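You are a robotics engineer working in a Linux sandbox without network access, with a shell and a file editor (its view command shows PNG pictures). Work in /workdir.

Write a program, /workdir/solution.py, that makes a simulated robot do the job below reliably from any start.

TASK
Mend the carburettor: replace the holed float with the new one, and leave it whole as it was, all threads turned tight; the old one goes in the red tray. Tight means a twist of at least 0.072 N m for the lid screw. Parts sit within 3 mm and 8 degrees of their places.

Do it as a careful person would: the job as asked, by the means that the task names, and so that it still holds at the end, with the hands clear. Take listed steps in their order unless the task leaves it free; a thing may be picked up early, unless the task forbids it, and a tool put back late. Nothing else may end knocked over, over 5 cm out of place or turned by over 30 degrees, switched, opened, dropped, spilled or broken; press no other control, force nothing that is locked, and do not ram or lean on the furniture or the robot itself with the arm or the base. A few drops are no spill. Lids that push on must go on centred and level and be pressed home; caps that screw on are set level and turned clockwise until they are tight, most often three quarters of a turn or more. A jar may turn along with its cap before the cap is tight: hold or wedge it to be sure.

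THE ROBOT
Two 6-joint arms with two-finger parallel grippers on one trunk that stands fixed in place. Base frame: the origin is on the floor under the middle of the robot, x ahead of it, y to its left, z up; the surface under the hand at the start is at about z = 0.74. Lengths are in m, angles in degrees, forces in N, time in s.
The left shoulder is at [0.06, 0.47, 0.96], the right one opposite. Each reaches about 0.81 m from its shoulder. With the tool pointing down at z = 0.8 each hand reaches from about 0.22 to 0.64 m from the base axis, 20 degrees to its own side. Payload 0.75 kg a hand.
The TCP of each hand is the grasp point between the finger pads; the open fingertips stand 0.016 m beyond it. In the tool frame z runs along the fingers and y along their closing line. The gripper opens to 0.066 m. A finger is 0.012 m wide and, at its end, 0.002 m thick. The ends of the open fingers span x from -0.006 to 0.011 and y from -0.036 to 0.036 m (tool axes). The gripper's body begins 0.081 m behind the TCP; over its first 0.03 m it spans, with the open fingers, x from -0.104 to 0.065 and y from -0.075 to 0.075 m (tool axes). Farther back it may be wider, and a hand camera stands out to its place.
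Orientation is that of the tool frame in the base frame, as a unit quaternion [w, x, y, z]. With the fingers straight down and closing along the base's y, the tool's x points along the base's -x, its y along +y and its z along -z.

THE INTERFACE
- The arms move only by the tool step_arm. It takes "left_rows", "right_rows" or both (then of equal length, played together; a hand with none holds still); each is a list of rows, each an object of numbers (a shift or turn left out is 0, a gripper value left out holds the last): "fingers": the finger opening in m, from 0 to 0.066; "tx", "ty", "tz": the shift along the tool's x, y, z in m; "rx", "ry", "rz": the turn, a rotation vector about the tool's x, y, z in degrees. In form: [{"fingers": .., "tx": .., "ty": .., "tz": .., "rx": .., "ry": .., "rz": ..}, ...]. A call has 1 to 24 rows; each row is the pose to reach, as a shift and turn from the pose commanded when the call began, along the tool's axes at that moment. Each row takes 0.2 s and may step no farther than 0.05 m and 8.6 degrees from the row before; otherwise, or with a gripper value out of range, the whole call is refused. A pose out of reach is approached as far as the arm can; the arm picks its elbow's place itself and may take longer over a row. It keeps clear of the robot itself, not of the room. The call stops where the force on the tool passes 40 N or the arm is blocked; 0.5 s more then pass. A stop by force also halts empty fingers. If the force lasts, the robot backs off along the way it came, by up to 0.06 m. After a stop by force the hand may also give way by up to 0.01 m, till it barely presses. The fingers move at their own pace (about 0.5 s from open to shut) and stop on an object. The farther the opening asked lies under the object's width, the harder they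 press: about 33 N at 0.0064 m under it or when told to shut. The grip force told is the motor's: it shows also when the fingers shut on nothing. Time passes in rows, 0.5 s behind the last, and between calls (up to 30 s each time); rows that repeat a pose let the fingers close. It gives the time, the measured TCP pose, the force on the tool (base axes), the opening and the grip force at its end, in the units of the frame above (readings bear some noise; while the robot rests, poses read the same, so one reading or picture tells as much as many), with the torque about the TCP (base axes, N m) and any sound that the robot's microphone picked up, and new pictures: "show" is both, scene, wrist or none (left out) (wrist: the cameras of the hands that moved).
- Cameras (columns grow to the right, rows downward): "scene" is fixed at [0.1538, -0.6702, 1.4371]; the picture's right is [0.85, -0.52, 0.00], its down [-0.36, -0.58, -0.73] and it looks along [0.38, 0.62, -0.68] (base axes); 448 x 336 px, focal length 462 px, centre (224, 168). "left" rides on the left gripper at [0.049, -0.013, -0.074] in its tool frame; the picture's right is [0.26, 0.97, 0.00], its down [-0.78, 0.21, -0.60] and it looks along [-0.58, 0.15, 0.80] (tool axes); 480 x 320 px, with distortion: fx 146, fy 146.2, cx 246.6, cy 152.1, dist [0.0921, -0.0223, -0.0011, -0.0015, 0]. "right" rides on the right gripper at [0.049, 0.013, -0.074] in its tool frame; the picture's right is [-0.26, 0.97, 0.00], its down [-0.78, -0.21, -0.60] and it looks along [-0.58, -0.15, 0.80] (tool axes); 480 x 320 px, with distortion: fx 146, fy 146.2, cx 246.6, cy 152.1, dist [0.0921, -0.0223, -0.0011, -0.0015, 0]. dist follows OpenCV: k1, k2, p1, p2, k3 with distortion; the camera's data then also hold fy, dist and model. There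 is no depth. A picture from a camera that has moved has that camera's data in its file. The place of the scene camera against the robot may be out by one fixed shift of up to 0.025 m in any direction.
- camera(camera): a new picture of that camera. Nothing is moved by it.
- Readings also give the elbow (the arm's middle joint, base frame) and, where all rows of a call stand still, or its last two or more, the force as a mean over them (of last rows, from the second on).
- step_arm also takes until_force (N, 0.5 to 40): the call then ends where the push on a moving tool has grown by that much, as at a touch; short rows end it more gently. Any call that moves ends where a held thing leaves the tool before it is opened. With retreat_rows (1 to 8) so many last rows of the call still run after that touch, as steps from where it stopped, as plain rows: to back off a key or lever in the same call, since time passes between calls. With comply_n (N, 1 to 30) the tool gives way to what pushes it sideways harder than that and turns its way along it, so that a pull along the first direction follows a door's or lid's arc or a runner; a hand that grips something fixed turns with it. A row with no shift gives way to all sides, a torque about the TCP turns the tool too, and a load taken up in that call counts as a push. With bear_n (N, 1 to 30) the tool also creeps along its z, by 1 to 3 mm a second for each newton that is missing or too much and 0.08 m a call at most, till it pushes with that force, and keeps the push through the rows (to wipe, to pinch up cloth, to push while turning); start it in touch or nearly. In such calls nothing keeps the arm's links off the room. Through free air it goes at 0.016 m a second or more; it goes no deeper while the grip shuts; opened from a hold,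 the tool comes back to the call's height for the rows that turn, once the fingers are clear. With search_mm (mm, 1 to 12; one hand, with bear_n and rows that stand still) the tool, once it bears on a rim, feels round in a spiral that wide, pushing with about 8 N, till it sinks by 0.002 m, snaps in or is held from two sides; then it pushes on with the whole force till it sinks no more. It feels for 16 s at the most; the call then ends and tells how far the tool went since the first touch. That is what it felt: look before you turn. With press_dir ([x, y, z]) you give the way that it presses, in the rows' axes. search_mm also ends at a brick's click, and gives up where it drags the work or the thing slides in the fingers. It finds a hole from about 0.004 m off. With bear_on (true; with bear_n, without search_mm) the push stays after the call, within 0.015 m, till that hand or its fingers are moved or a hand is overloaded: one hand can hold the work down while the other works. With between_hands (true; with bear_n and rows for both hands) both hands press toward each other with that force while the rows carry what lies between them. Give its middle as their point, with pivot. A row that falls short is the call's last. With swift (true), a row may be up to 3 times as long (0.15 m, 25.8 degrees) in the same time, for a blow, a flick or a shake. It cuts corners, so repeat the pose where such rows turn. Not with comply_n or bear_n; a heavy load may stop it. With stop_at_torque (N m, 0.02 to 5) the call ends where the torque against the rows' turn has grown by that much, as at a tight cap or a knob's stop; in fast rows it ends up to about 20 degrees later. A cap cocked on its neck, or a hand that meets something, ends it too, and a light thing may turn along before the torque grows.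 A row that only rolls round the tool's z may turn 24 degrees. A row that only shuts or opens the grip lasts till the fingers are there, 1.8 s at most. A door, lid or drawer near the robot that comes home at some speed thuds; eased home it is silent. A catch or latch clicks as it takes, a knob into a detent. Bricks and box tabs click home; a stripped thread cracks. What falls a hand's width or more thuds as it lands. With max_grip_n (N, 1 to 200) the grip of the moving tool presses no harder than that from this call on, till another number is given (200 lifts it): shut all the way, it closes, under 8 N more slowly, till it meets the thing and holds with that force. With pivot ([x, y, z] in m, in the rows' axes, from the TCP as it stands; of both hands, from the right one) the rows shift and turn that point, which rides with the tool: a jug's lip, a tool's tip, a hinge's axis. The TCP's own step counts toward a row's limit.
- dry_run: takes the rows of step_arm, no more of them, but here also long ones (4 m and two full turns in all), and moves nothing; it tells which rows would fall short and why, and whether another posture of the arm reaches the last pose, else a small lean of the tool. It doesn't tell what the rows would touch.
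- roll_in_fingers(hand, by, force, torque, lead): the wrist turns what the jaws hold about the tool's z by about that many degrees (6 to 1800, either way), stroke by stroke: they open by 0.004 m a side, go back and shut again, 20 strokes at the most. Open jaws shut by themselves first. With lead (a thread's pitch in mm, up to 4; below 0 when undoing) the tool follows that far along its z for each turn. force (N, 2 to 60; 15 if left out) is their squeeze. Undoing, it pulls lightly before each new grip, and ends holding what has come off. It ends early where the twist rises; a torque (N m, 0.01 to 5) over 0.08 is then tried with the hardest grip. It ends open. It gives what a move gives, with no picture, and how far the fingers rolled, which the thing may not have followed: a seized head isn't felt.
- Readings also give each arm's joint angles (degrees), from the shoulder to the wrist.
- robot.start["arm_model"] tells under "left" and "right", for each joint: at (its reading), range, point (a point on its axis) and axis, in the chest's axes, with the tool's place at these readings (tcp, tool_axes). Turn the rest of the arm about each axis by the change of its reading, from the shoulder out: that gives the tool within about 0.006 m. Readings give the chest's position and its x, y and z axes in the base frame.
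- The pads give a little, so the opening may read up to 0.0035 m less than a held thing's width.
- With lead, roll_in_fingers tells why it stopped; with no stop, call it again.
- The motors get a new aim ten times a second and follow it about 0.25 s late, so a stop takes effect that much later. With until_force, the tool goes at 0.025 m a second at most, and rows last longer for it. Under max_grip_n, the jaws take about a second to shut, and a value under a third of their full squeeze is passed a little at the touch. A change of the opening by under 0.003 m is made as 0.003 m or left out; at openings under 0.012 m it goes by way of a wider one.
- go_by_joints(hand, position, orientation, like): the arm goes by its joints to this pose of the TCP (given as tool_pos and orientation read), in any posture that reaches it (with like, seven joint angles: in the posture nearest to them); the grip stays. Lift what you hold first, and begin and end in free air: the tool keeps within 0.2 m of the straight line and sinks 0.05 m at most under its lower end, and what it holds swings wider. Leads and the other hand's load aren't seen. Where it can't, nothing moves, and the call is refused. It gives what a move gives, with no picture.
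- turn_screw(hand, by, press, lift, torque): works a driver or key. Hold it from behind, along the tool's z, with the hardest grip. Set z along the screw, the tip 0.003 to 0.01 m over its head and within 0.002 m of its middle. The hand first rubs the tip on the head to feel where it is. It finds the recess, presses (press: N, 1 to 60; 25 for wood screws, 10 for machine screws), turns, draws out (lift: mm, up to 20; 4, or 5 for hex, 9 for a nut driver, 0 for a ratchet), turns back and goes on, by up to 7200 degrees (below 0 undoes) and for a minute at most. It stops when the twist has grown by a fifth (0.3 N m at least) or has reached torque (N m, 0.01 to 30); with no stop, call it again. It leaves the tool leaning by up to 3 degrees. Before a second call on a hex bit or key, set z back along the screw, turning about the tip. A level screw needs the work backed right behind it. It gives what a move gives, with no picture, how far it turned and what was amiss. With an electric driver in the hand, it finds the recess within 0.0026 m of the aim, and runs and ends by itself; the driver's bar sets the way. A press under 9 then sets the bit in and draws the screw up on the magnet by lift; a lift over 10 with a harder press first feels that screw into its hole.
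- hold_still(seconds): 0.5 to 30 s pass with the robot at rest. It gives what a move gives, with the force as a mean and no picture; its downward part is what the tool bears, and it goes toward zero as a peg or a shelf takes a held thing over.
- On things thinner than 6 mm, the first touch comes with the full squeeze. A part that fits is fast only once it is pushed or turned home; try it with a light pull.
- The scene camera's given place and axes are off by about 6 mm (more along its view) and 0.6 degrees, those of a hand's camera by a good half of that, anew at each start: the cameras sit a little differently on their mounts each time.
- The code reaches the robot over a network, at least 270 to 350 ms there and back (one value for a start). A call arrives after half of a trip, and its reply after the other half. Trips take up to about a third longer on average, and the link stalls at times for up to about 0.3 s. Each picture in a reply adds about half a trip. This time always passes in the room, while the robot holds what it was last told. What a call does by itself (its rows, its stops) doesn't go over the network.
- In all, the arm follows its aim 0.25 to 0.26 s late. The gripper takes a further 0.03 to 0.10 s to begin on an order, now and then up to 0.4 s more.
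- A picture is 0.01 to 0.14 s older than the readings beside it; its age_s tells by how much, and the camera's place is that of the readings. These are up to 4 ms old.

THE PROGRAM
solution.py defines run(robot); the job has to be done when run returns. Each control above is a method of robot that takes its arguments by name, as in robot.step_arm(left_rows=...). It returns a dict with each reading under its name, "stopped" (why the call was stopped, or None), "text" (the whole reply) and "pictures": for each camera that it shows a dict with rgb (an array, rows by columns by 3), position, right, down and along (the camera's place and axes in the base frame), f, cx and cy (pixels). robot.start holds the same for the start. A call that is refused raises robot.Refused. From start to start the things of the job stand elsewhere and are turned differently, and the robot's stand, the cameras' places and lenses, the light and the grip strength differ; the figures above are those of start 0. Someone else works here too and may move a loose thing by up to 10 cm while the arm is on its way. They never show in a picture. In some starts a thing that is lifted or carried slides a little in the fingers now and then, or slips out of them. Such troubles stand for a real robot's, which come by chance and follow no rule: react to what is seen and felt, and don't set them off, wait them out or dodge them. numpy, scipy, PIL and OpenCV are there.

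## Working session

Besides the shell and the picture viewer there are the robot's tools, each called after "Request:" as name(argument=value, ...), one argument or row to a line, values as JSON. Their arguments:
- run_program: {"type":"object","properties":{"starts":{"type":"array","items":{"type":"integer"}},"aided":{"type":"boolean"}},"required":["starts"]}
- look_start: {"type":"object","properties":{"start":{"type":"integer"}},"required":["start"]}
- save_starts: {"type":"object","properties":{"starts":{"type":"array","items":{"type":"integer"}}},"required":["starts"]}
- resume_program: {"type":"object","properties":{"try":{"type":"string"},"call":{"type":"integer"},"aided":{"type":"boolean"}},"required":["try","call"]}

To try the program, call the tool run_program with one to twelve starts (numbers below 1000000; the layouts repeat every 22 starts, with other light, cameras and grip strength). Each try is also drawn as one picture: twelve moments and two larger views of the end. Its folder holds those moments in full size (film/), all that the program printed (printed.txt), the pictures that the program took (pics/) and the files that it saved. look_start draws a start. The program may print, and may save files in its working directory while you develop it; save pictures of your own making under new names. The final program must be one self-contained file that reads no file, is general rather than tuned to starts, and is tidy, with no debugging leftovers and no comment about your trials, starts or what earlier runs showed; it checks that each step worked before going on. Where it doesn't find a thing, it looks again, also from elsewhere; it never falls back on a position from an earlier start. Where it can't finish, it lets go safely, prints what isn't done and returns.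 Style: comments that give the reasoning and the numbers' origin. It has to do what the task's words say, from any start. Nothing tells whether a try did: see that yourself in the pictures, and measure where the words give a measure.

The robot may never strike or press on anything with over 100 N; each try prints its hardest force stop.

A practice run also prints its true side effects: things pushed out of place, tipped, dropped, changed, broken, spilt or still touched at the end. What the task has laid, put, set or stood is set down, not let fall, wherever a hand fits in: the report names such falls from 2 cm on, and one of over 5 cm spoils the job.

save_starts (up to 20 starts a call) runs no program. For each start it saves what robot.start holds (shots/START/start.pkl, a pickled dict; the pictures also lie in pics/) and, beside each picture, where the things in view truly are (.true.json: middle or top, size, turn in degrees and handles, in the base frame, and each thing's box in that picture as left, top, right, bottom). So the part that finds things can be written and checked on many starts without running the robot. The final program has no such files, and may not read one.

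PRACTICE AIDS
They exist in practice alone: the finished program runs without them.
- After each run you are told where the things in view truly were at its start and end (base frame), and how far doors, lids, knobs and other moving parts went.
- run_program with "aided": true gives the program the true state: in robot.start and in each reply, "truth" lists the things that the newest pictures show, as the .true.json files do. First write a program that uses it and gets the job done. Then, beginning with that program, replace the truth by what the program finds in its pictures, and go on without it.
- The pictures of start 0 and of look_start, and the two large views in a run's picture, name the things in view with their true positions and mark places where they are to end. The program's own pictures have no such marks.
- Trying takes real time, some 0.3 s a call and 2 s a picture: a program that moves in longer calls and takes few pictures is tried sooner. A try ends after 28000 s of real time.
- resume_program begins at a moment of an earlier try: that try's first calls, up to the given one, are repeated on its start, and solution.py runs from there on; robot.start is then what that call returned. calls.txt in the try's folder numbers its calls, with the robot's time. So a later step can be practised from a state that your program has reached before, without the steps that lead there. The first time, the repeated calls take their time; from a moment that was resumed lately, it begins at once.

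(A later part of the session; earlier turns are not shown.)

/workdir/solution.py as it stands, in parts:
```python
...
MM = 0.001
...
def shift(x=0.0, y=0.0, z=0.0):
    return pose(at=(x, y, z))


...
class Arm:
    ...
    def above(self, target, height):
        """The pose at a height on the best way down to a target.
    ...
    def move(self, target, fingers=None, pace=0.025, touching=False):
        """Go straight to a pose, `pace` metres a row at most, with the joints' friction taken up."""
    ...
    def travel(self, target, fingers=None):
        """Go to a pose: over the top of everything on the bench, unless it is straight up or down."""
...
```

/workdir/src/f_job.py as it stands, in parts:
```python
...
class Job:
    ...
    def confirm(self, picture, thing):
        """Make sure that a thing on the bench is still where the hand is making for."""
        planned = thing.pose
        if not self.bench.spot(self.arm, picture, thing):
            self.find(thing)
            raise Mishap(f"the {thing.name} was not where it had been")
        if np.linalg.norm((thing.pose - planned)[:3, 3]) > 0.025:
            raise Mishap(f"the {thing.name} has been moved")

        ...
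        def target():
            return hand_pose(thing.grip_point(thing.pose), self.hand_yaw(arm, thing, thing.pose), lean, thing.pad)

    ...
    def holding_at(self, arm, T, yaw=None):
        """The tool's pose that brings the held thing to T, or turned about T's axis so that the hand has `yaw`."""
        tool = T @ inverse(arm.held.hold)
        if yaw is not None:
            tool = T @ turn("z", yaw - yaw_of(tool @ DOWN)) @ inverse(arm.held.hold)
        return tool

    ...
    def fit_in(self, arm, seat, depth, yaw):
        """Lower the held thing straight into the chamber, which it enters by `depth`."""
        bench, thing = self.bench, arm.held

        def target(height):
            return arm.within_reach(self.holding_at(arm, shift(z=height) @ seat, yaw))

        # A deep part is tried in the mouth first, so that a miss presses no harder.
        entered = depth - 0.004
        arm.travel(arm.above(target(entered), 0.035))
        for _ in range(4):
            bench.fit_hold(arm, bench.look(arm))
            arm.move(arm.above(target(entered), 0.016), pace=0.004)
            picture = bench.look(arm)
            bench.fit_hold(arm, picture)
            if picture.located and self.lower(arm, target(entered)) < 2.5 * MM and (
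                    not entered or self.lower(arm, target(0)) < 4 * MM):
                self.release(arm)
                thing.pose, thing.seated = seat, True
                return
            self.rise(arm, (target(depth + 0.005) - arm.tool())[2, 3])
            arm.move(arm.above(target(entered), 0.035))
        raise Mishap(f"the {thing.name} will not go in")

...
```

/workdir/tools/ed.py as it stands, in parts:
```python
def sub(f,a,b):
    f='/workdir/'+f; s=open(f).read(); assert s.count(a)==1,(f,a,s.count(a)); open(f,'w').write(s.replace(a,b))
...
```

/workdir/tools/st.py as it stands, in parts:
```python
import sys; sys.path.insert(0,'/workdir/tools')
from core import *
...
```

Request:
run_program(
  starts=[142],
  aided=true,
)

```text
start 142: the program ran to its end; ended at 754 s after 348 calls; force stops 0; side effects: none; picture: runs/102_start142/film.png
truly, at the start (base frame, m): new float middle [0.54, 0.077, 0.766], turned 150.0 degrees; float chamber lid middle [0.483, -0.09, 0.821], turned -90.0 degrees; red tray top [0.371, 0.002, 0.744], turned 77.0 degrees; red tray middle [0.371, 0.002, 0.751], turned -103.0 degrees; cross screwdriver middle [0.423, -0.265, 0.755], turned 71.0 degrees; finned head middle [0.398, -0.45, 0.755], turned -90.0 degrees; screw block middle [0.572, -0.255, 0.746], turned -97.0 degrees
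truly, at the end (base frame, m): new float middle [0.485, -0.089, 0.795], turned 94.0 degrees; float chamber lid middle [0.483, -0.09, 0.821], turned -91.0 degrees; holed float middle [0.372, 0.003, 0.77], turned -75.0 degrees; red tray top [0.371, 0.002, 0.744], turned 77.0 degrees; red tray middle [0.371, 0.002, 0.751], turned -103.0 degrees; screw block middle [0.572, -0.254, 0.746], turned -97.0 degrees; cross screwdriver middle [0.423, -0.265, 0.755], turned 71.0 degrees; carburettor leaflet middle [0.754, -0.114, 0.873], turned -84.0 degrees; new barrel middle [0.556, -0.465, 0.778], turned -90.0 degrees
```

```bash
cd /workdir; cp solution_101.py solution.py; grep mount runs/102_start142/log.txt; sed -n '/===== 3/,/===== 4/p;/===== 6/,$p' runs/102_start142/log.txt | cut -c1-160
```

```text
   8     12   mount [-5.2 -0.9 -1.2] 0.89
 266    596     mount [ 0.6 -1.7 -1.6] 0.86
 216    500  ===== 3 lift the lid off
 216    500  > move_aside lid 
 216    500   free [-110.  -40.    4.]
 216    500   > pick right lid 
 219    506    look r [ -2.    0.6 166.3] yaw 90 lean 6.9 167/175 True corr [-0.2 -0.1 -0.1] 0.1
 221    509    look r [ -1.6   0.9 120.5] yaw 90 lean 5.2 178/185 True corr [-0.3  0.1  0. ] 0.0
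 224    516    grip 0.0225 33.2 [ 0.1  2.1 92.4] yaw 90 lean 0.1 [ 2.1  0.  11.4]
 225    519   > set_aside right 
 225    519    free [-110.  -40.    4.]
 229    525    look r [-111.7  -40.1  145.6] yaw 90 lean 0.5 76/76 True corr [-0.1  0.2 -0.1] 0.1
 229    525    free [-115.  -40.    4.]
 229    525    > set_down right  90.0
 231    529     look r [-116.7  -37.    50.9] yaw 90 lean 3.0 61/76 True corr [-0.1  0.9 -0.2] 0.2
 232    532     down to z -2.0 off [ 4.8  6.5 14.9] fz 21.7 elbow 92
 232    532     lowered 12.9
 233    532     LANDED lid est [-110.5  -33.9   33.9] y0 t1 ERR [-0.5  2.1 12.9] true y-85 t0
 234    534     > release right
 236    538  ===== 4 put the holed float in the red tray
 317    699  ===== 6 put the lid back on
 317    699  > pick right lid 0
 321    707   look r [-112.8  -34.4  106.2] yaw 90 lean 6.8 86/88 True corr [-0.4 -0.3 -0.1] 0.1
 321    707   spot True lid est [-119.5  -35.7   20.9] y5 t0 ERR [-0.5  0.3 -0.1] true y-86 t0
 323    710   look r [-122.   -35.3   59.1] yaw 95 lean 5.0 75/84 True corr [-0.2 -0.4 -0.3] 0.1
 323    710   spot True lid est [-119.2  -35.6   20.8] y4 t0 ERR [-0.2  0.4 -0.2] true y-86 t0
 326    716   grip 0.0225 33.3 [-120.6  -36.    33.4] yaw 94 lean 0.1 [-0.3 -0.  12.7]
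 327    720  > fit_in right  0.004 
 331    726   look r [ -4.6  -0.1 130.1] yaw 90 lean 6.7 121/132 True corr [-0.2 -0.2 -0. ] 0.1
 331    726   hold True [ 0.1  0.1 13.2] lid est [ -3.2   0.3 117. ] y-0 t7 ERR [-0.2  0.3 -1. ] true y-91 t6
 333    730   look r [ -2.4  -0.2 110.2] yaw 91 lean 3.0 123/133 True corr [-0.4  0.1  0.1] 0.2
 333    730   hold True [ 0.3  0.1 12.8] lid est [-1.8 -0.2 97.5] y-0 t3 ERR [-0.8 -0.2 -0.5] true y-90 t2
 334    733   down to z 58.0 off [0.7 0.4 5.7] fz 6.2 elbow 50
 334    733   lowered 3.7
 335    733   LANDED lid est [ 0.7  0.4 84.7] y-0 t0 ERR [-0.3 -0.6 -1.3] true y-90 t1
 338    737   look r [ -4.6  -1.7 126.1] yaw 91 lean 6.0 117/126 True corr [-0.2 -0.3 -0.1] 0.1
 338    737   hold True [ 0.1  0.1 13.1] lid est [ -3.4  -1.4 113.1] y0 t6 ERR [-0.4  0.6 -0.9] true y-90 t5
 340    740   look r [ -1.3  -1.2 111.5] yaw 90 lean 3.2 121/131 True corr [0.3 0.1 0. ] 0.2
 340    740   hold True [ 0.1  0.1 13. ] lid est [-0.7 -0.9 98.5] y0 t3 ERR [-0.7  0.1 -0.5] true y-91 t2
 341    744   down to z 58.0 off [0.2 0.6 1.3] fz 1.1 elbow 50
 341    744   lowered -0.7
 342    744   LANDED lid est [ 0.3  0.6 80.3] y-0 t0 ERR [-0.7  0.6 -0.7] true y-91 t1
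 342    744   > release right
 348    754  lid check True -0.6 ] true y-91 t0 
```

```bash
cd /workdir && python - <<'E'
import sys; sys.path.insert(0,'/workdir/tools')
from ed import *
sub('src/f_job.py',"self.holding_at(arm, shift(z=height) @ seat, yaw))","self.holding_at(arm, shift(*aside, height) @ seat, yaw))")
sub('src/f_job.py',"""        arm.travel(arm.above(target(entered), 0.035))
        for _ in range(4):
""","""        # The lid has a millimetre of play and sight may err by as much, so later attempts go round the middle.
        for aside in MM * np.array([(0, 0), (0, 0), (-1, 0), (1, 0), (0, -1), (0, 1)]):
            arm.travel(arm.above(target(entered), 0.035))
""")
sub('src/f_job.py',"""            arm.move(arm.above(target(entered), 0.035))
        raise Mishap""","""        raise Mishap""")
E
python tools/mk.py final; diff solution_101.py solution.py; awk 'length>120' solution.py; grep -n "def fit_in" -A26 solution.py
```

```text
1553c1553
<             return arm.within_reach(self.holding_at(arm, shift(z=height) @ seat, yaw))
---
>             return arm.within_reach(self.holding_at(arm, shift(*aside, height) @ seat, yaw))
1557,1558c1557,1559
<         arm.travel(arm.above(target(entered), 0.035))
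<         for _ in range(4):
---
>         # The lid has a millimetre of play and sight may err by as much, so later attempts go round the middle.
>         for aside in MM * np.array([(0, 0), (0, 0), (-1, 0), (1, 0), (0, -1), (0, 1)]):
>             arm.travel(arm.above(target(entered), 0.035))
1569d1569
<             arm.move(arm.above(target(entered), 0.035))
1548:    def fit_in(self, arm, seat, depth, yaw):
1549-        """Lower the held thing straight into the chamber, which it enters by `depth`."""
1550-        bench, thing = self.bench, arm.held
1551-
1552-        def target(height):
1553-            return arm.within_reach(self.holding_at(arm, shift(*aside, height) @ seat, yaw))
1554-
1555-        # A deep part is tried in the mouth first, so that a miss presses no harder.
1556-        entered = depth - 0.004
1557-        # The lid has a millimetre of play and sight may err by as much, so later attempts go round the middle.
1558-        for aside in MM * np.array([(0, 0), (0, 0), (-1, 0), (1, 0), (0, -1), (0, 1)]):
1559-            arm.travel(arm.above(target(entered), 0.035))
1560-            bench.fit_hold(arm, bench.look(arm))
1561-            arm.move(arm.above(target(entered), 0.016), pace=0.004)
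1562-            picture = bench.look(arm)
1563-            bench.fit_hold(arm, picture)
1564-            if picture.located and self.lower(arm, target(entered)) < 2.5 * MM and (
1565-                    not entered or self.lower(arm, target(0)) < 4 * MM):
1566-                self.release(arm)
1567-                thing.pose, thing.seated = seat, True
1568-                return
1569-            self.rise(arm, (target(depth + 0.005) - arm.tool())[2, 3])
1570-        raise Mishap(f"the {thing.name} will not go in")
1571-
1572-    def carry(self, thing, goal, put):
1573-        """Bring a thing to the pose goal() and put(arm) it there; by way of the bench if no arm reaches both."""
1574-        for _ in range(4):
```

Request:
run_program(
  starts=[148,149,150,151,152,153,154,155,156,157,158,159],
)

```text
start 148: the program ran to its end; ended at 1635 s after 656 calls; force stops 0; side effects: none; picture: runs/103_start148/film.png
truly, at the start (base frame, m): new float middle [0.548, 0.018, 0.766], turned -157.0 degrees; float chamber lid middle [0.483, -0.14, 0.821], turned -90.0 degrees; red tray top [0.389, -0.006, 0.744], turned -1.0 degrees; red tray middle [0.389, -0.006, 0.751], turned 179.0 degrees; cross screwdriver middle [0.365, -0.177, 0.755], turned 61.0 degrees; screw block middle [0.505, -0.255, 0.746], turned -81.0 degrees; finned head middle [0.398, -0.5, 0.755], turned -90.0 degrees; carburettor leaflet middle [0.734, -0.154, 0.873], turned -95.0 degrees
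truly, at the end (base frame, m): new float middle [0.484, -0.14, 0.795], turned 147.0 degrees; float chamber lid middle [0.483, -0.14, 0.821], turned -92.0 degrees; holed float middle [0.39, -0.001, 0.77], turned -76.0 degrees; red tray top [0.389, -0.006, 0.744], turned -1.0 degrees; finned head middle [0.398, -0.5, 0.755], turned -90.0 degrees; cross screwdriver middle [0.365, -0.177, 0.755], turned 61.0 degrees; head nut middle [0.326, -0.61, 0.754], turned -90.0 degrees; brass washer middle [0.378, -0.61, 0.757], turned -90.0 degrees; head nut middle [0.326, -0.657, 0.754], turned -90.0 degrees; screw block middle [0.505, -0.255, 0.746], turned -80.0 degrees; brass washer middle [0.378, -0.657, 0.757], turned -90.0 degrees; new barrel middle [0.556, -0.515, 0.778], turned -90.0 degrees; head nut middle [0.326, -0.704, 0.754], turned -90.0 degrees; brass washer middle [0.378, -0.704, 0.757], turned -90.0 degrees
Trying again: the new float has been moved.
The carburettor is mended.

start 149: the program ran to its end; ended at 2443 s after 833 calls; force stops 0; side effects: none; picture: runs/103_start149/film.png
truly, at the start (base frame, m): new float middle [0.53, 0.008, 0.766], turned 40.0 degrees; float chamber lid middle [0.483, -0.14, 0.821], turned -90.0 degrees; red tray top [0.365, -0.055, 0.744], turned -109.0 degrees; red tray middle [0.365, -0.055, 0.751], turned 71.0 degrees; cross screwdriver middle [0.35, -0.277, 0.755], turned 64.0 degrees; screw block middle [0.487, -0.254, 0.746], turned -111.0 degrees
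truly, at the end (base frame, m): new float middle [0.484, -0.14, 0.795], turned -6.0 degrees; float chamber lid middle [0.483, -0.14, 0.821], turned -91.0 degrees; holed float middle [0.369, -0.056, 0.77], turned -75.0 degrees; red tray top [0.365, -0.055, 0.744], turned -109.0 degrees; cross screwdriver middle [0.35, -0.277, 0.755], turned 64.0 degrees; finned head middle [0.398, -0.5, 0.755], turned -90.0 degrees; head nut middle [0.326, -0.61, 0.754], turned -90.0 degrees; brass washer middle [0.378, -0.61, 0.757], turned -90.0 degrees; screw block middle [0.487, -0.255, 0.746], turned -111.0 degrees; head nut middle [0.326, -0.657, 0.754], turned -90.0 degrees; brass washer middle [0.378, -0.657, 0.757], turned -90.0 degrees; new barrel middle [0.556, -0.515, 0.778], turned -90.0 degrees; head nut middle [0.326, -0.704, 0.754], turned -90.0 degrees; brass washer middle [0.378, -0.704, 0.757], turned -90.0 degrees; red tray middle [0.365, -0.055, 0.751], turned 71.0 degrees; small parts board middle [0.353, -0.735, 0.751], turned -90.0 degrees
The carburettor is mended.

start 150: the program ran to its end; ended at 1833 s after 642 calls; force stops 0; side effects: none; picture: runs/103_start150/film.png
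truly, at the start (base frame, m): new float middle [0.464, 0.064, 0.766], turned 105.0 degrees; float chamber lid middle [0.433, -0.09, 0.821], turned -90.0 degrees; lid screw middle [0.433, -0.121, 0.806], turned -90.0 degrees; red tray top [0.338, 0.015, 0.744], turned 152.0 degrees; red tray middle [0.338, 0.015, 0.751], turned -28.0 degrees; cross screwdriver middle [0.343, -0.245, 0.755], turned 41.0 degrees; finned head middle [0.348, -0.45, 0.755], turned -90.0 degrees; screw block middle [0.562, -0.177, 0.746], turned -90.0 degrees; new barrel middle [0.506, -0.465, 0.778], turned -90.0 degrees; carburettor leaflet middle [0.722, -0.154, 0.873], turned -95.0 degrees; brass washer middle [0.328, -0.56, 0.757], turned -90.0 degrees; head nut middle [0.276, -0.56, 0.754], turned -90.0 degrees
truly, at the end (base frame, m): new float middle [0.433, -0.089, 0.795], turned 98.0 degrees; float chamber lid middle [0.433, -0.09, 0.821], turned -91.0 degrees; lid screw middle [0.433, -0.059, 0.806], turned -100.0 degrees; lid screw middle [0.433, -0.121, 0.806], turned -167.0 degrees; holed float middle [0.339, 0.016, 0.77], turned -75.0 degrees; red tray top [0.338, 0.015, 0.744], turned 152.0 degrees; finned head middle [0.348, -0.45, 0.755], turned -90.0 degrees; cross screwdriver middle [0.343, -0.245, 0.755], turned 41.0 degrees; head nut middle [0.276, -0.56, 0.754], turned -90.0 degrees; brass washer middle [0.328, -0.56, 0.757], turned -90.0 degrees; head nut middle [0.276, -0.607, 0.754], turned -90.0 degrees; brass washer middle [0.328, -0.607, 0.757], turned -90.0 degrees; new barrel middle [0.506, -0.465, 0.778], turned -90.0 degrees; new piston middle [0.433, -0.575, 0.762], turned -90.0 degrees; head nut middle [0.276, -0.654, 0.754], turned -90.0 degrees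; brass washer middle [0.328, -0.654, 0.757], turned -90.0 degrees
The carburettor is mended.

start 151: the program ran to its end; ended at 1083 s after 511 calls; force stops 0; side effects: none; picture: runs/103_start151/film.png
truly, at the start (base frame, m): new float middle [0.476, 0.184, 0.766], turned -13.0 degrees; float chamber lid middle [0.433, 0.01, 0.821], turned -90.0 degrees; red tray top [0.36, 0.15, 0.744], turned 68.0 degrees; cross screwdriver middle [0.343, -0.144, 0.755], turned 34.0 degrees; red tray middle [0.36, 0.15, 0.751], turned -112.0 degrees; screw block middle [0.492, -0.153, 0.746], turned -118.0 degrees; finned head middle [0.348, -0.35, 0.755], turned -90.0 degrees
truly, at the end (base frame, m): float chamber lid middle [0.433, 0.01, 0.821], turned -90.0 degrees; lid screw middle [0.433, 0.041, 0.81], turned -149.0 degrees; lid screw middle [0.319, -0.016, 0.743], turned 134.0 degrees; holed float middle [0.36, 0.148, 0.77], turned -89.0 degrees; red tray top [0.36, 0.15, 0.744], turned 68.0 degrees; head nut middle [0.276, -0.46, 0.754], turned -90.0 degrees; finned head middle [0.348, -0.35, 0.755], turned -90.0 degrees; brass washer middle [0.328, -0.46, 0.757], turned -90.0 degrees; head nut middle [0.276, -0.507, 0.754], turned -90.0 degrees; brass washer middle [0.328, -0.507, 0.757], turned -90.0 degrees; head nut middle [0.276, -0.554, 0.754], turned -90.0 degrees; brass washer middle [0.328, -0.554, 0.757], turned -90.0 degrees; new piston middle [0.433, -0.475, 0.762], turned -90.0 degrees; head nut middle [0.276, -0.601, 0.754], turned -90.0 degrees; small parts board middle [0.303, -0.585, 0.751], turned -90.0 degrees; brass washer middle [0.328, -0.601, 0.757], turned -90.0 degrees
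Giving up: the right screw will not go into its hole. Not done: put the right screw back; tighten the right screw; tighten the left screw.

start 152: the program ran to its end; ended at 731 s after 343 calls; force stops 0; side effects: none; picture: runs/103_start152/film.png
truly, at the start (base frame, m): new float middle [0.421, -0.122, 0.766], turned 15.0 degrees; float chamber lid middle [0.433, 0.01, 0.821], turned -90.0 degrees; red tray top [0.393, 0.164, 0.744], turned -127.0 degrees; cross screwdriver middle [0.315, -0.032, 0.755], turned 64.0 degrees; screw block middle [0.493, -0.14, 0.746], turned -102.0 degrees; finned head middle [0.348, -0.35, 0.755], turned -90.0 degrees; red tray middle [0.393, 0.164, 0.751], turned 53.0 degrees; new barrel middle [0.506, -0.365, 0.778], turned -90.0 degrees; brass washer middle [0.328, -0.46, 0.757], turned -90.0 degrees; head nut middle [0.276, -0.46, 0.754], turned -90.0 degrees; new piston middle [0.433, -0.475, 0.762], turned -90.0 degrees; brass washer middle [0.328, -0.507, 0.757], turned -90.0 degrees; head nut middle [0.276, -0.507, 0.754], turned -90.0 degrees; carburettor leaflet middle [0.702, 0.016, 0.873], turned -95.0 degrees
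truly, at the end (base frame, m): float chamber lid middle [0.433, 0.01, 0.821], turned -91.0 degrees; lid screw middle [0.211, 0.027, 0.743], turned -116.0 degrees; holed float middle [0.395, 0.162, 0.77], turned -84.0 degrees; red tray top [0.393, 0.164, 0.744], turned -127.0 degrees; head nut middle [0.276, -0.46, 0.754], turned -90.0 degrees; finned head middle [0.348, -0.35, 0.755], turned -90.0 degrees; brass washer middle [0.328, -0.46, 0.757], turned -90.0 degrees; head nut middle [0.276, -0.507, 0.754], turned -90.0 degrees; brass washer middle [0.328, -0.507, 0.757], turned -90.0 degrees; head nut middle [0.276, -0.554, 0.754], turned -90.0 degrees; brass washer middle [0.328, -0.554, 0.757], turned -90.0 degrees; new piston middle [0.433, -0.475, 0.762], turned -90.0 degrees; head nut middle [0.276, -0.601, 0.754], turned -90.0 degrees; small parts board middle [0.303, -0.585, 0.751], turned -90.0 degrees; brass washer middle [0.328, -0.601, 0.757], turned -90.0 degrees; new barrel middle [0.506, -0.365, 0.778], turned -90.0 degrees
Trying again: the left screw is not where it was stood.
Trying again: the left screw is not where it was stood.
Trying again: the left screw is not where it was stood.
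Trying again: the left screw is not where it was stood.
Trying again: the left screw is not where it was stood.
Giving up: the left screw is not where it was stood. Not done: put the left screw back; put the right screw back; tighten the right screw; tighten the left screw.

start 153: the program ran to its end; ended at 1780 s after 653 calls; force stops 0; side effects: none; picture: runs/103_start153/film.png
truly, at the start (base frame, m): new float middle [0.53, -0.009, 0.766], turned 176.0 degrees; float chamber lid middle [0.483, -0.14, 0.821], turned -90.0 degrees; lid screw middle [0.483, -0.171, 0.806], turned -90.0 degrees; red tray top [0.414, 0.022, 0.744], turned -172.0 degrees; red tray middle [0.414, 0.022, 0.751], turned 8.0 degrees; cross screwdriver middle [0.345, -0.194, 0.755], turned 56.0 degrees; screw block middle [0.574, -0.276, 0.746], turned -115.0 degrees; finned head middle [0.398, -0.5, 0.755], turned -90.0 degrees; new barrel middle [0.556, -0.515, 0.778], turned -90.0 degrees; carburettor leaflet middle [0.745, -0.214, 0.873], turned -83.0 degrees
truly, at the end (base frame, m): new float middle [0.483, -0.139, 0.795], turned 174.0 degrees; float chamber lid middle [0.483, -0.14, 0.821], turned -91.0 degrees; lid screw middle [0.483, -0.171, 0.806], turned -159.0 degrees; holed float middle [0.413, 0.022, 0.77], turned -74.0 degrees; red tray top [0.414, 0.022, 0.744], turned -172.0 degrees; finned head middle [0.398, -0.5, 0.755], turned -90.0 degrees; cross screwdriver middle [0.345, -0.194, 0.755], turned 56.0 degrees; head nut middle [0.326, -0.61, 0.754], turned -90.0 degrees; brass washer middle [0.378, -0.61, 0.757], turned -90.0 degrees; head nut middle [0.326, -0.657, 0.754], turned -90.0 degrees; brass washer middle [0.378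, -0.657, 0.757], turned -90.0 degrees; new barrel middle [0.556, -0.515, 0.778], turned -90.0 degrees; head nut middle [0.326, -0.704, 0.754], turned -90.0 degrees; brass washer middle [0.378, -0.704, 0.757], turned -90.0 degrees; screw block middle [0.575, -0.275, 0.746], turned -115.0 degrees; small parts board middle [0.353, -0.735, 0.751], turned -90.0 degrees
The carburettor is mended.

start 154: the program ran to its end; ended at 1552 s after 602 calls; force stops 0; side effects: none; picture: runs/103_start154/film.png
truly, at the start (base frame, m): new float middle [0.333, -0.094, 0.766], turned -22.0 degrees; float chamber lid middle [0.433, -0.14, 0.821], turned -90.0 degrees; lid screw middle [0.433, -0.109, 0.806], turned -90.0 degrees; lid screw middle [0.433, -0.171, 0.806], turned -90.0 degrees; red tray top [0.479, 0.005, 0.744], turned -81.0 degrees; new barrel middle [0.506, -0.515, 0.778], turned -90.0 degrees; red tray middle [0.479, 0.005, 0.751], turned 99.0 degrees; finned head middle [0.348, -0.5, 0.755], turned -90.0 degrees; screw block middle [0.494, -0.257, 0.746], turned -110.0 degrees; cross screwdriver middle [0.312, -0.281, 0.755], turned 67.0 degrees; new piston middle [0.433, -0.625, 0.762], turned -90.0 degrees; black plug cap middle [0.518, -0.625, 0.761], turned -90.0 degrees; brass washer middle [0.328, -0.61, 0.757], turned -90.0 degrees; carburettor leaflet middle [0.652, -0.156, 0.873], turned -89.0 degrees; head nut middle [0.276, -0.61, 0.754], turned -90.0 degrees; brass washer middle [0.328, -0.657, 0.757], turned -90.0 degrees
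truly, at the end (base frame, m): new float middle [0.434, -0.139, 0.795], turned -35.0 degrees; float chamber lid middle [0.433, -0.14, 0.821], turned -91.0 degrees; lid screw middle [0.433, -0.109, 0.806], turned -95.0 degrees; lid screw middle [0.433, -0.171, 0.806], turned -36.0 degrees; holed float middle [0.478, 0.004, 0.77], turned -84.0 degrees; red tray top [0.479, 0.005, 0.744], turned -81.0 degrees; cross screwdriver middle [0.312, -0.281, 0.755], turned 67.0 degrees; finned head middle [0.348, -0.5, 0.755], turned -90.0 degrees; head nut middle [0.276, -0.61, 0.754], turned -90.0 degrees; brass washer middle [0.328, -0.61, 0.757], turned -90.0 degrees; head nut middle [0.276, -0.657, 0.754], turned -90.0 degrees; new barrel middle [0.506, -0.515, 0.778], turned -90.0 degrees; brass washer middle [0.328, -0.657, 0.757], turned -90.0 degrees; screw block middle [0.495, -0.256, 0.746], turned -109.0 degrees; head nut middle [0.276, -0.704, 0.754], turned -90.0 degrees; brass washer middle [0.328, -0.704, 0.757], turned -90.0 degrees
The carburettor is mended.

start 155: the program ran to its end; ended at 2375 s after 848 calls; force stops 0; side effects: none; picture: runs/103_start155/film.png
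truly, at the start (base frame, m): new float middle [0.557, 0.128, 0.766], turned -132.0 degrees; float chamber lid middle [0.483, -0.09, 0.821], turned -90.0 degrees; lid screw middle [0.483, -0.059, 0.806], turned -90.0 degrees; lid screw middle [0.483, -0.121, 0.806], turned -90.0 degrees; red tray top [0.468, 0.036, 0.744], turned 7.0 degrees; red tray middle [0.468, 0.036, 0.751], turned -173.0 degrees; cross screwdriver middle [0.407, -0.251, 0.755], turned 80.0 degrees; screw block middle [0.483, -0.251, 0.746], turned -81.0 degrees; finned head middle [0.398, -0.45, 0.755], turned -90.0 degrees
truly, at the end (base frame, m): new float middle [0.484, -0.089, 0.795], turned -172.0 degrees; float chamber lid middle [0.483, -0.09, 0.821], turned -91.0 degrees; holed float middle [0.47, 0.036, 0.77], turned -81.0 degrees; red tray top [0.468, 0.036, 0.744], turned 7.0 degrees; finned head middle [0.398, -0.45, 0.755], turned -90.0 degrees; cross screwdriver middle [0.407, -0.251, 0.755], turned 80.0 degrees; head nut middle [0.326, -0.56, 0.754], turned -90.0 degrees; head nut middle [0.326, -0.607, 0.754], turned -90.0 degrees; brass washer middle [0.378, -0.607, 0.757], turned -90.0 degrees; screw block middle [0.483, -0.251, 0.746], turned -81.0 degrees; head nut middle [0.326, -0.654, 0.754], turned -90.0 degrees; brass washer middle [0.378, -0.654, 0.757], turned -90.0 degrees; new barrel middle [0.556, -0.465, 0.778], turned -90.0 degrees; head nut middle [0.326, -0.701, 0.754], turned -90.0 degrees; small parts board middle [0.353, -0.685, 0.751], turned -90.0 degrees; brass washer middle [0.378, -0.701, 0.757], turned -90.0 degrees
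The carburettor is mended.

start 156: the program ran to its end; ended at 1717 s after 641 calls; force stops 0; side effects: none; picture: runs/103_start156/film.png
truly, at the start (base frame, m): new float middle [0.559, 0.199, 0.766], turned 70.0 degrees; float chamber lid middle [0.483, 0.06, 0.821], turned -90.0 degrees; red tray top [0.344, 0.134, 0.744], turned 107.0 degrees; cross screwdriver middle [0.376, -0.065, 0.755], turned 58.0 degrees; red tray middle [0.344, 0.134, 0.751], turned -73.0 degrees; finned head middle [0.398, -0.3, 0.755], turned -90.0 degrees; new barrel middle [0.556, -0.315, 0.778], turned -90.0 degrees; head nut middle [0.326, -0.41, 0.754], turned -90.0 degrees; brass washer middle [0.378, -0.41, 0.757], turned -90.0 degrees; screw block middle [0.638, 0.016, 0.746], turned -97.0 degrees; new piston middle [0.483, -0.425, 0.762], turned -90.0 degrees; head nut middle [0.326, -0.457, 0.754], turned -90.0 degrees; brass washer middle [0.378, -0.457, 0.757], turned -90.0 degrees
truly, at the end (base frame, m): float chamber lid middle [0.483, 0.06, 0.821], turned -90.0 degrees; lid screw middle [0.483, 0.091, 0.806], turned 7.0 degrees; lid screw middle [0.483, 0.029, 0.806], turned -31.0 degrees; holed float middle [0.342, 0.133, 0.77], turned -96.0 degrees; red tray top [0.344, 0.134, 0.744], turned 107.0 degrees; head nut middle [0.326, -0.41, 0.754], turned -90.0 degrees; head nut middle [0.326, -0.457, 0.754], turned -90.0 degrees; brass washer middle [0.378, -0.41, 0.757], turned -90.0 degrees; head nut middle [0.326, -0.504, 0.754], turned -90.0 degrees; finned head middle [0.398, -0.3, 0.755], turned -90.0 degrees; head nut middle [0.326, -0.551, 0.754], turned -90.0 degrees; small parts board middle [0.353, -0.535, 0.751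], turned -90.0 degrees; new piston middle [0.483, -0.425, 0.762], turned -90.0 degrees; piston pin middle [0.326, -0.62, 0.756], turned 23.0 degrees; needle bearing middle [0.378, -0.599, 0.759], turned 90.0 degrees; red tray middle [0.344, 0.134, 0.751], turned -73.0 degrees
The carburettor is mended.

start 157: the program ran to its end; ended at 2116 s after 756 calls; force stops 0; side effects: none; picture: runs/103_start157/film.png
truly, at the start (base frame, m): new float middle [0.51, 0.106, 0.766], turned 136.0 degrees; float chamber lid middle [0.433, -0.04, 0.821], turned -90.0 degrees; lid screw middle [0.433, -0.009, 0.806], turned -90.0 degrees; lid screw middle [0.433, -0.071, 0.806], turned -90.0 degrees; red tray top [0.378, 0.084, 0.744], turned -126.0 degrees; red tray middle [0.378, 0.084, 0.751], turned 54.0 degrees; cross screwdriver middle [0.326, -0.198, 0.755], turned 76.0 degrees; screw block middle [0.455, -0.192, 0.746], turned -90.0 degrees; finned head middle [0.348, -0.4, 0.755], turned -90.0 degrees; carburettor leaflet middle [0.684, -0.105, 0.873], turned -89.0 degrees
truly, at the end (base frame, m): new float middle [0.434, -0.04, 0.795], turned 121.0 degrees; float chamber lid middle [0.433, -0.04, 0.821], turned -90.0 degrees; lid screw middle [0.433, -0.009, 0.806], turned -15.0 degrees; lid screw middle [0.433, -0.071, 0.806], turned -135.0 degrees; holed float middle [0.381, 0.088, 0.77], turned -77.0 degrees; red tray top [0.378, 0.084, 0.744], turned -126.0 degrees; finned head middle [0.348, -0.4, 0.755], turned -90.0 degrees; head nut middle [0.276, -0.51, 0.754], turned -90.0 degrees; brass washer middle [0.328, -0.51, 0.757], turned -90.0 degrees; head nut middle [0.276, -0.557, 0.754], turned -90.0 degrees; brass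 washer middle [0.328, -0.557, 0.757], turned -90.0 degrees; cross screwdriver middle [0.326, -0.198, 0.755], turned 76.0 degrees; new piston middle [0.433, -0.525, 0.762], turned -90.0 degrees; head nut middle [0.276, -0.604, 0.754], turned -90.0 degrees; brass washer middle [0.328, -0.604, 0.757], turned -90.0 degrees; new barrel middle [0.506, -0.415, 0.778], turned -90.0 degrees
The carburettor is mended.

start 158: the program ran to its end; ended at 1549 s after 595 calls; force stops 0; side effects: none; picture: runs/103_start158/film.png
truly, at the start (base frame, m): new float middle [0.483, -0.065, 0.766], turned -107.0 degrees; float chamber lid middle [0.483, -0.19, 0.821], turned -90.0 degrees; lid screw middle [0.483, -0.159, 0.806], turned -90.0 degrees; red tray top [0.344, -0.039, 0.744], turned 70.0 degrees; red tray middle [0.344, -0.039, 0.751], turned -110.0 degrees; cross screwdriver middle [0.358, -0.304, 0.755], turned 51.0 degrees; screw block middle [0.547, -0.358, 0.746], turned -103.0 degrees; carburettor leaflet middle [0.72, -0.249, 0.873], turned -94.0 degrees; finned head middle [0.398, -0.55, 0.755], turned -90.0 degrees; new barrel middle [0.556, -0.565, 0.778], turned -90.0 degrees; brass washer middle [0.378, -0.66, 0.757], turned -90.0 degrees; new piston middle [0.483, -0.675, 0.762], turned -90.0 degrees
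truly, at the end (base frame, m): new float middle [0.482, -0.191, 0.795], turned -117.0 degrees; float chamber lid middle [0.483, -0.19, 0.821], turned -91.0 degrees; holed float middle [0.346, -0.037, 0.77], turned -67.0 degrees; red tray top [0.344, -0.039, 0.744], turned 70.0 degrees; cross screwdriver middle [0.358, -0.304, 0.755], turned 51.0 degrees; finned head middle [0.398, -0.55, 0.755], turned -90.0 degrees; head nut middle [0.326, -0.66, 0.754], turned -90.0 degrees; screw block middle [0.546, -0.359, 0.746], turned -104.0 degrees; brass washer middle [0.378, -0.66, 0.757], turned -90.0 degrees; head nut middle [0.326, -0.707, 0.754], turned -90.0 degrees; new barrel middle [0.556, -0.565, 0.778], turned -90.0 degrees; brass washer middle [0.378, -0.707, 0.757], turned -90.0 degrees; red tray middle [0.344, -0.039, 0.751], turned -110.0 degrees
The carburettor is mended.

start 159: the program ran to its end; ended at 1992 s after 726 calls; force stops 0; side effects: none; picture: runs/103_start159/film.png
truly, at the start (base frame, m): new float middle [0.546, -0.057, 0.766], turned -163.0 degrees; float chamber lid middle [0.533, -0.19, 0.821], turned -90.0 degrees; red tray top [0.409, -0.036, 0.744], turned 84.0 degrees; cross screwdriver middle [0.428, -0.334, 0.755], turned 59.0 degrees; red tray middle [0.409, -0.036, 0.751], turned -96.0 degrees; screw block middle [0.572, -0.328, 0.746], turned -108.0 degrees; finned head middle [0.448, -0.55, 0.755], turned -90.0 degrees
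truly, at the end (base frame, m): new float middle [0.534, -0.19, 0.795], turned -173.0 degrees; float chamber lid middle [0.533, -0.19, 0.821], turned -92.0 degrees; holed float middle [0.412, -0.03, 0.77], turned -76.0 degrees; red tray top [0.409, -0.036, 0.744], turned 84.0 degrees; cross screwdriver middle [0.428, -0.334, 0.755], turned 59.0 degrees; finned head middle [0.448, -0.55, 0.755], turned -90.0 degrees; head nut middle [0.376, -0.66, 0.754], turned -90.0 degrees; screw block middle [0.571, -0.328, 0.746], turned -108.0 degrees; head nut middle [0.376, -0.707, 0.754], turned -90.0 degrees
Trying again: the left screw slipped out of the fingers.
The carburettor is mended.
```

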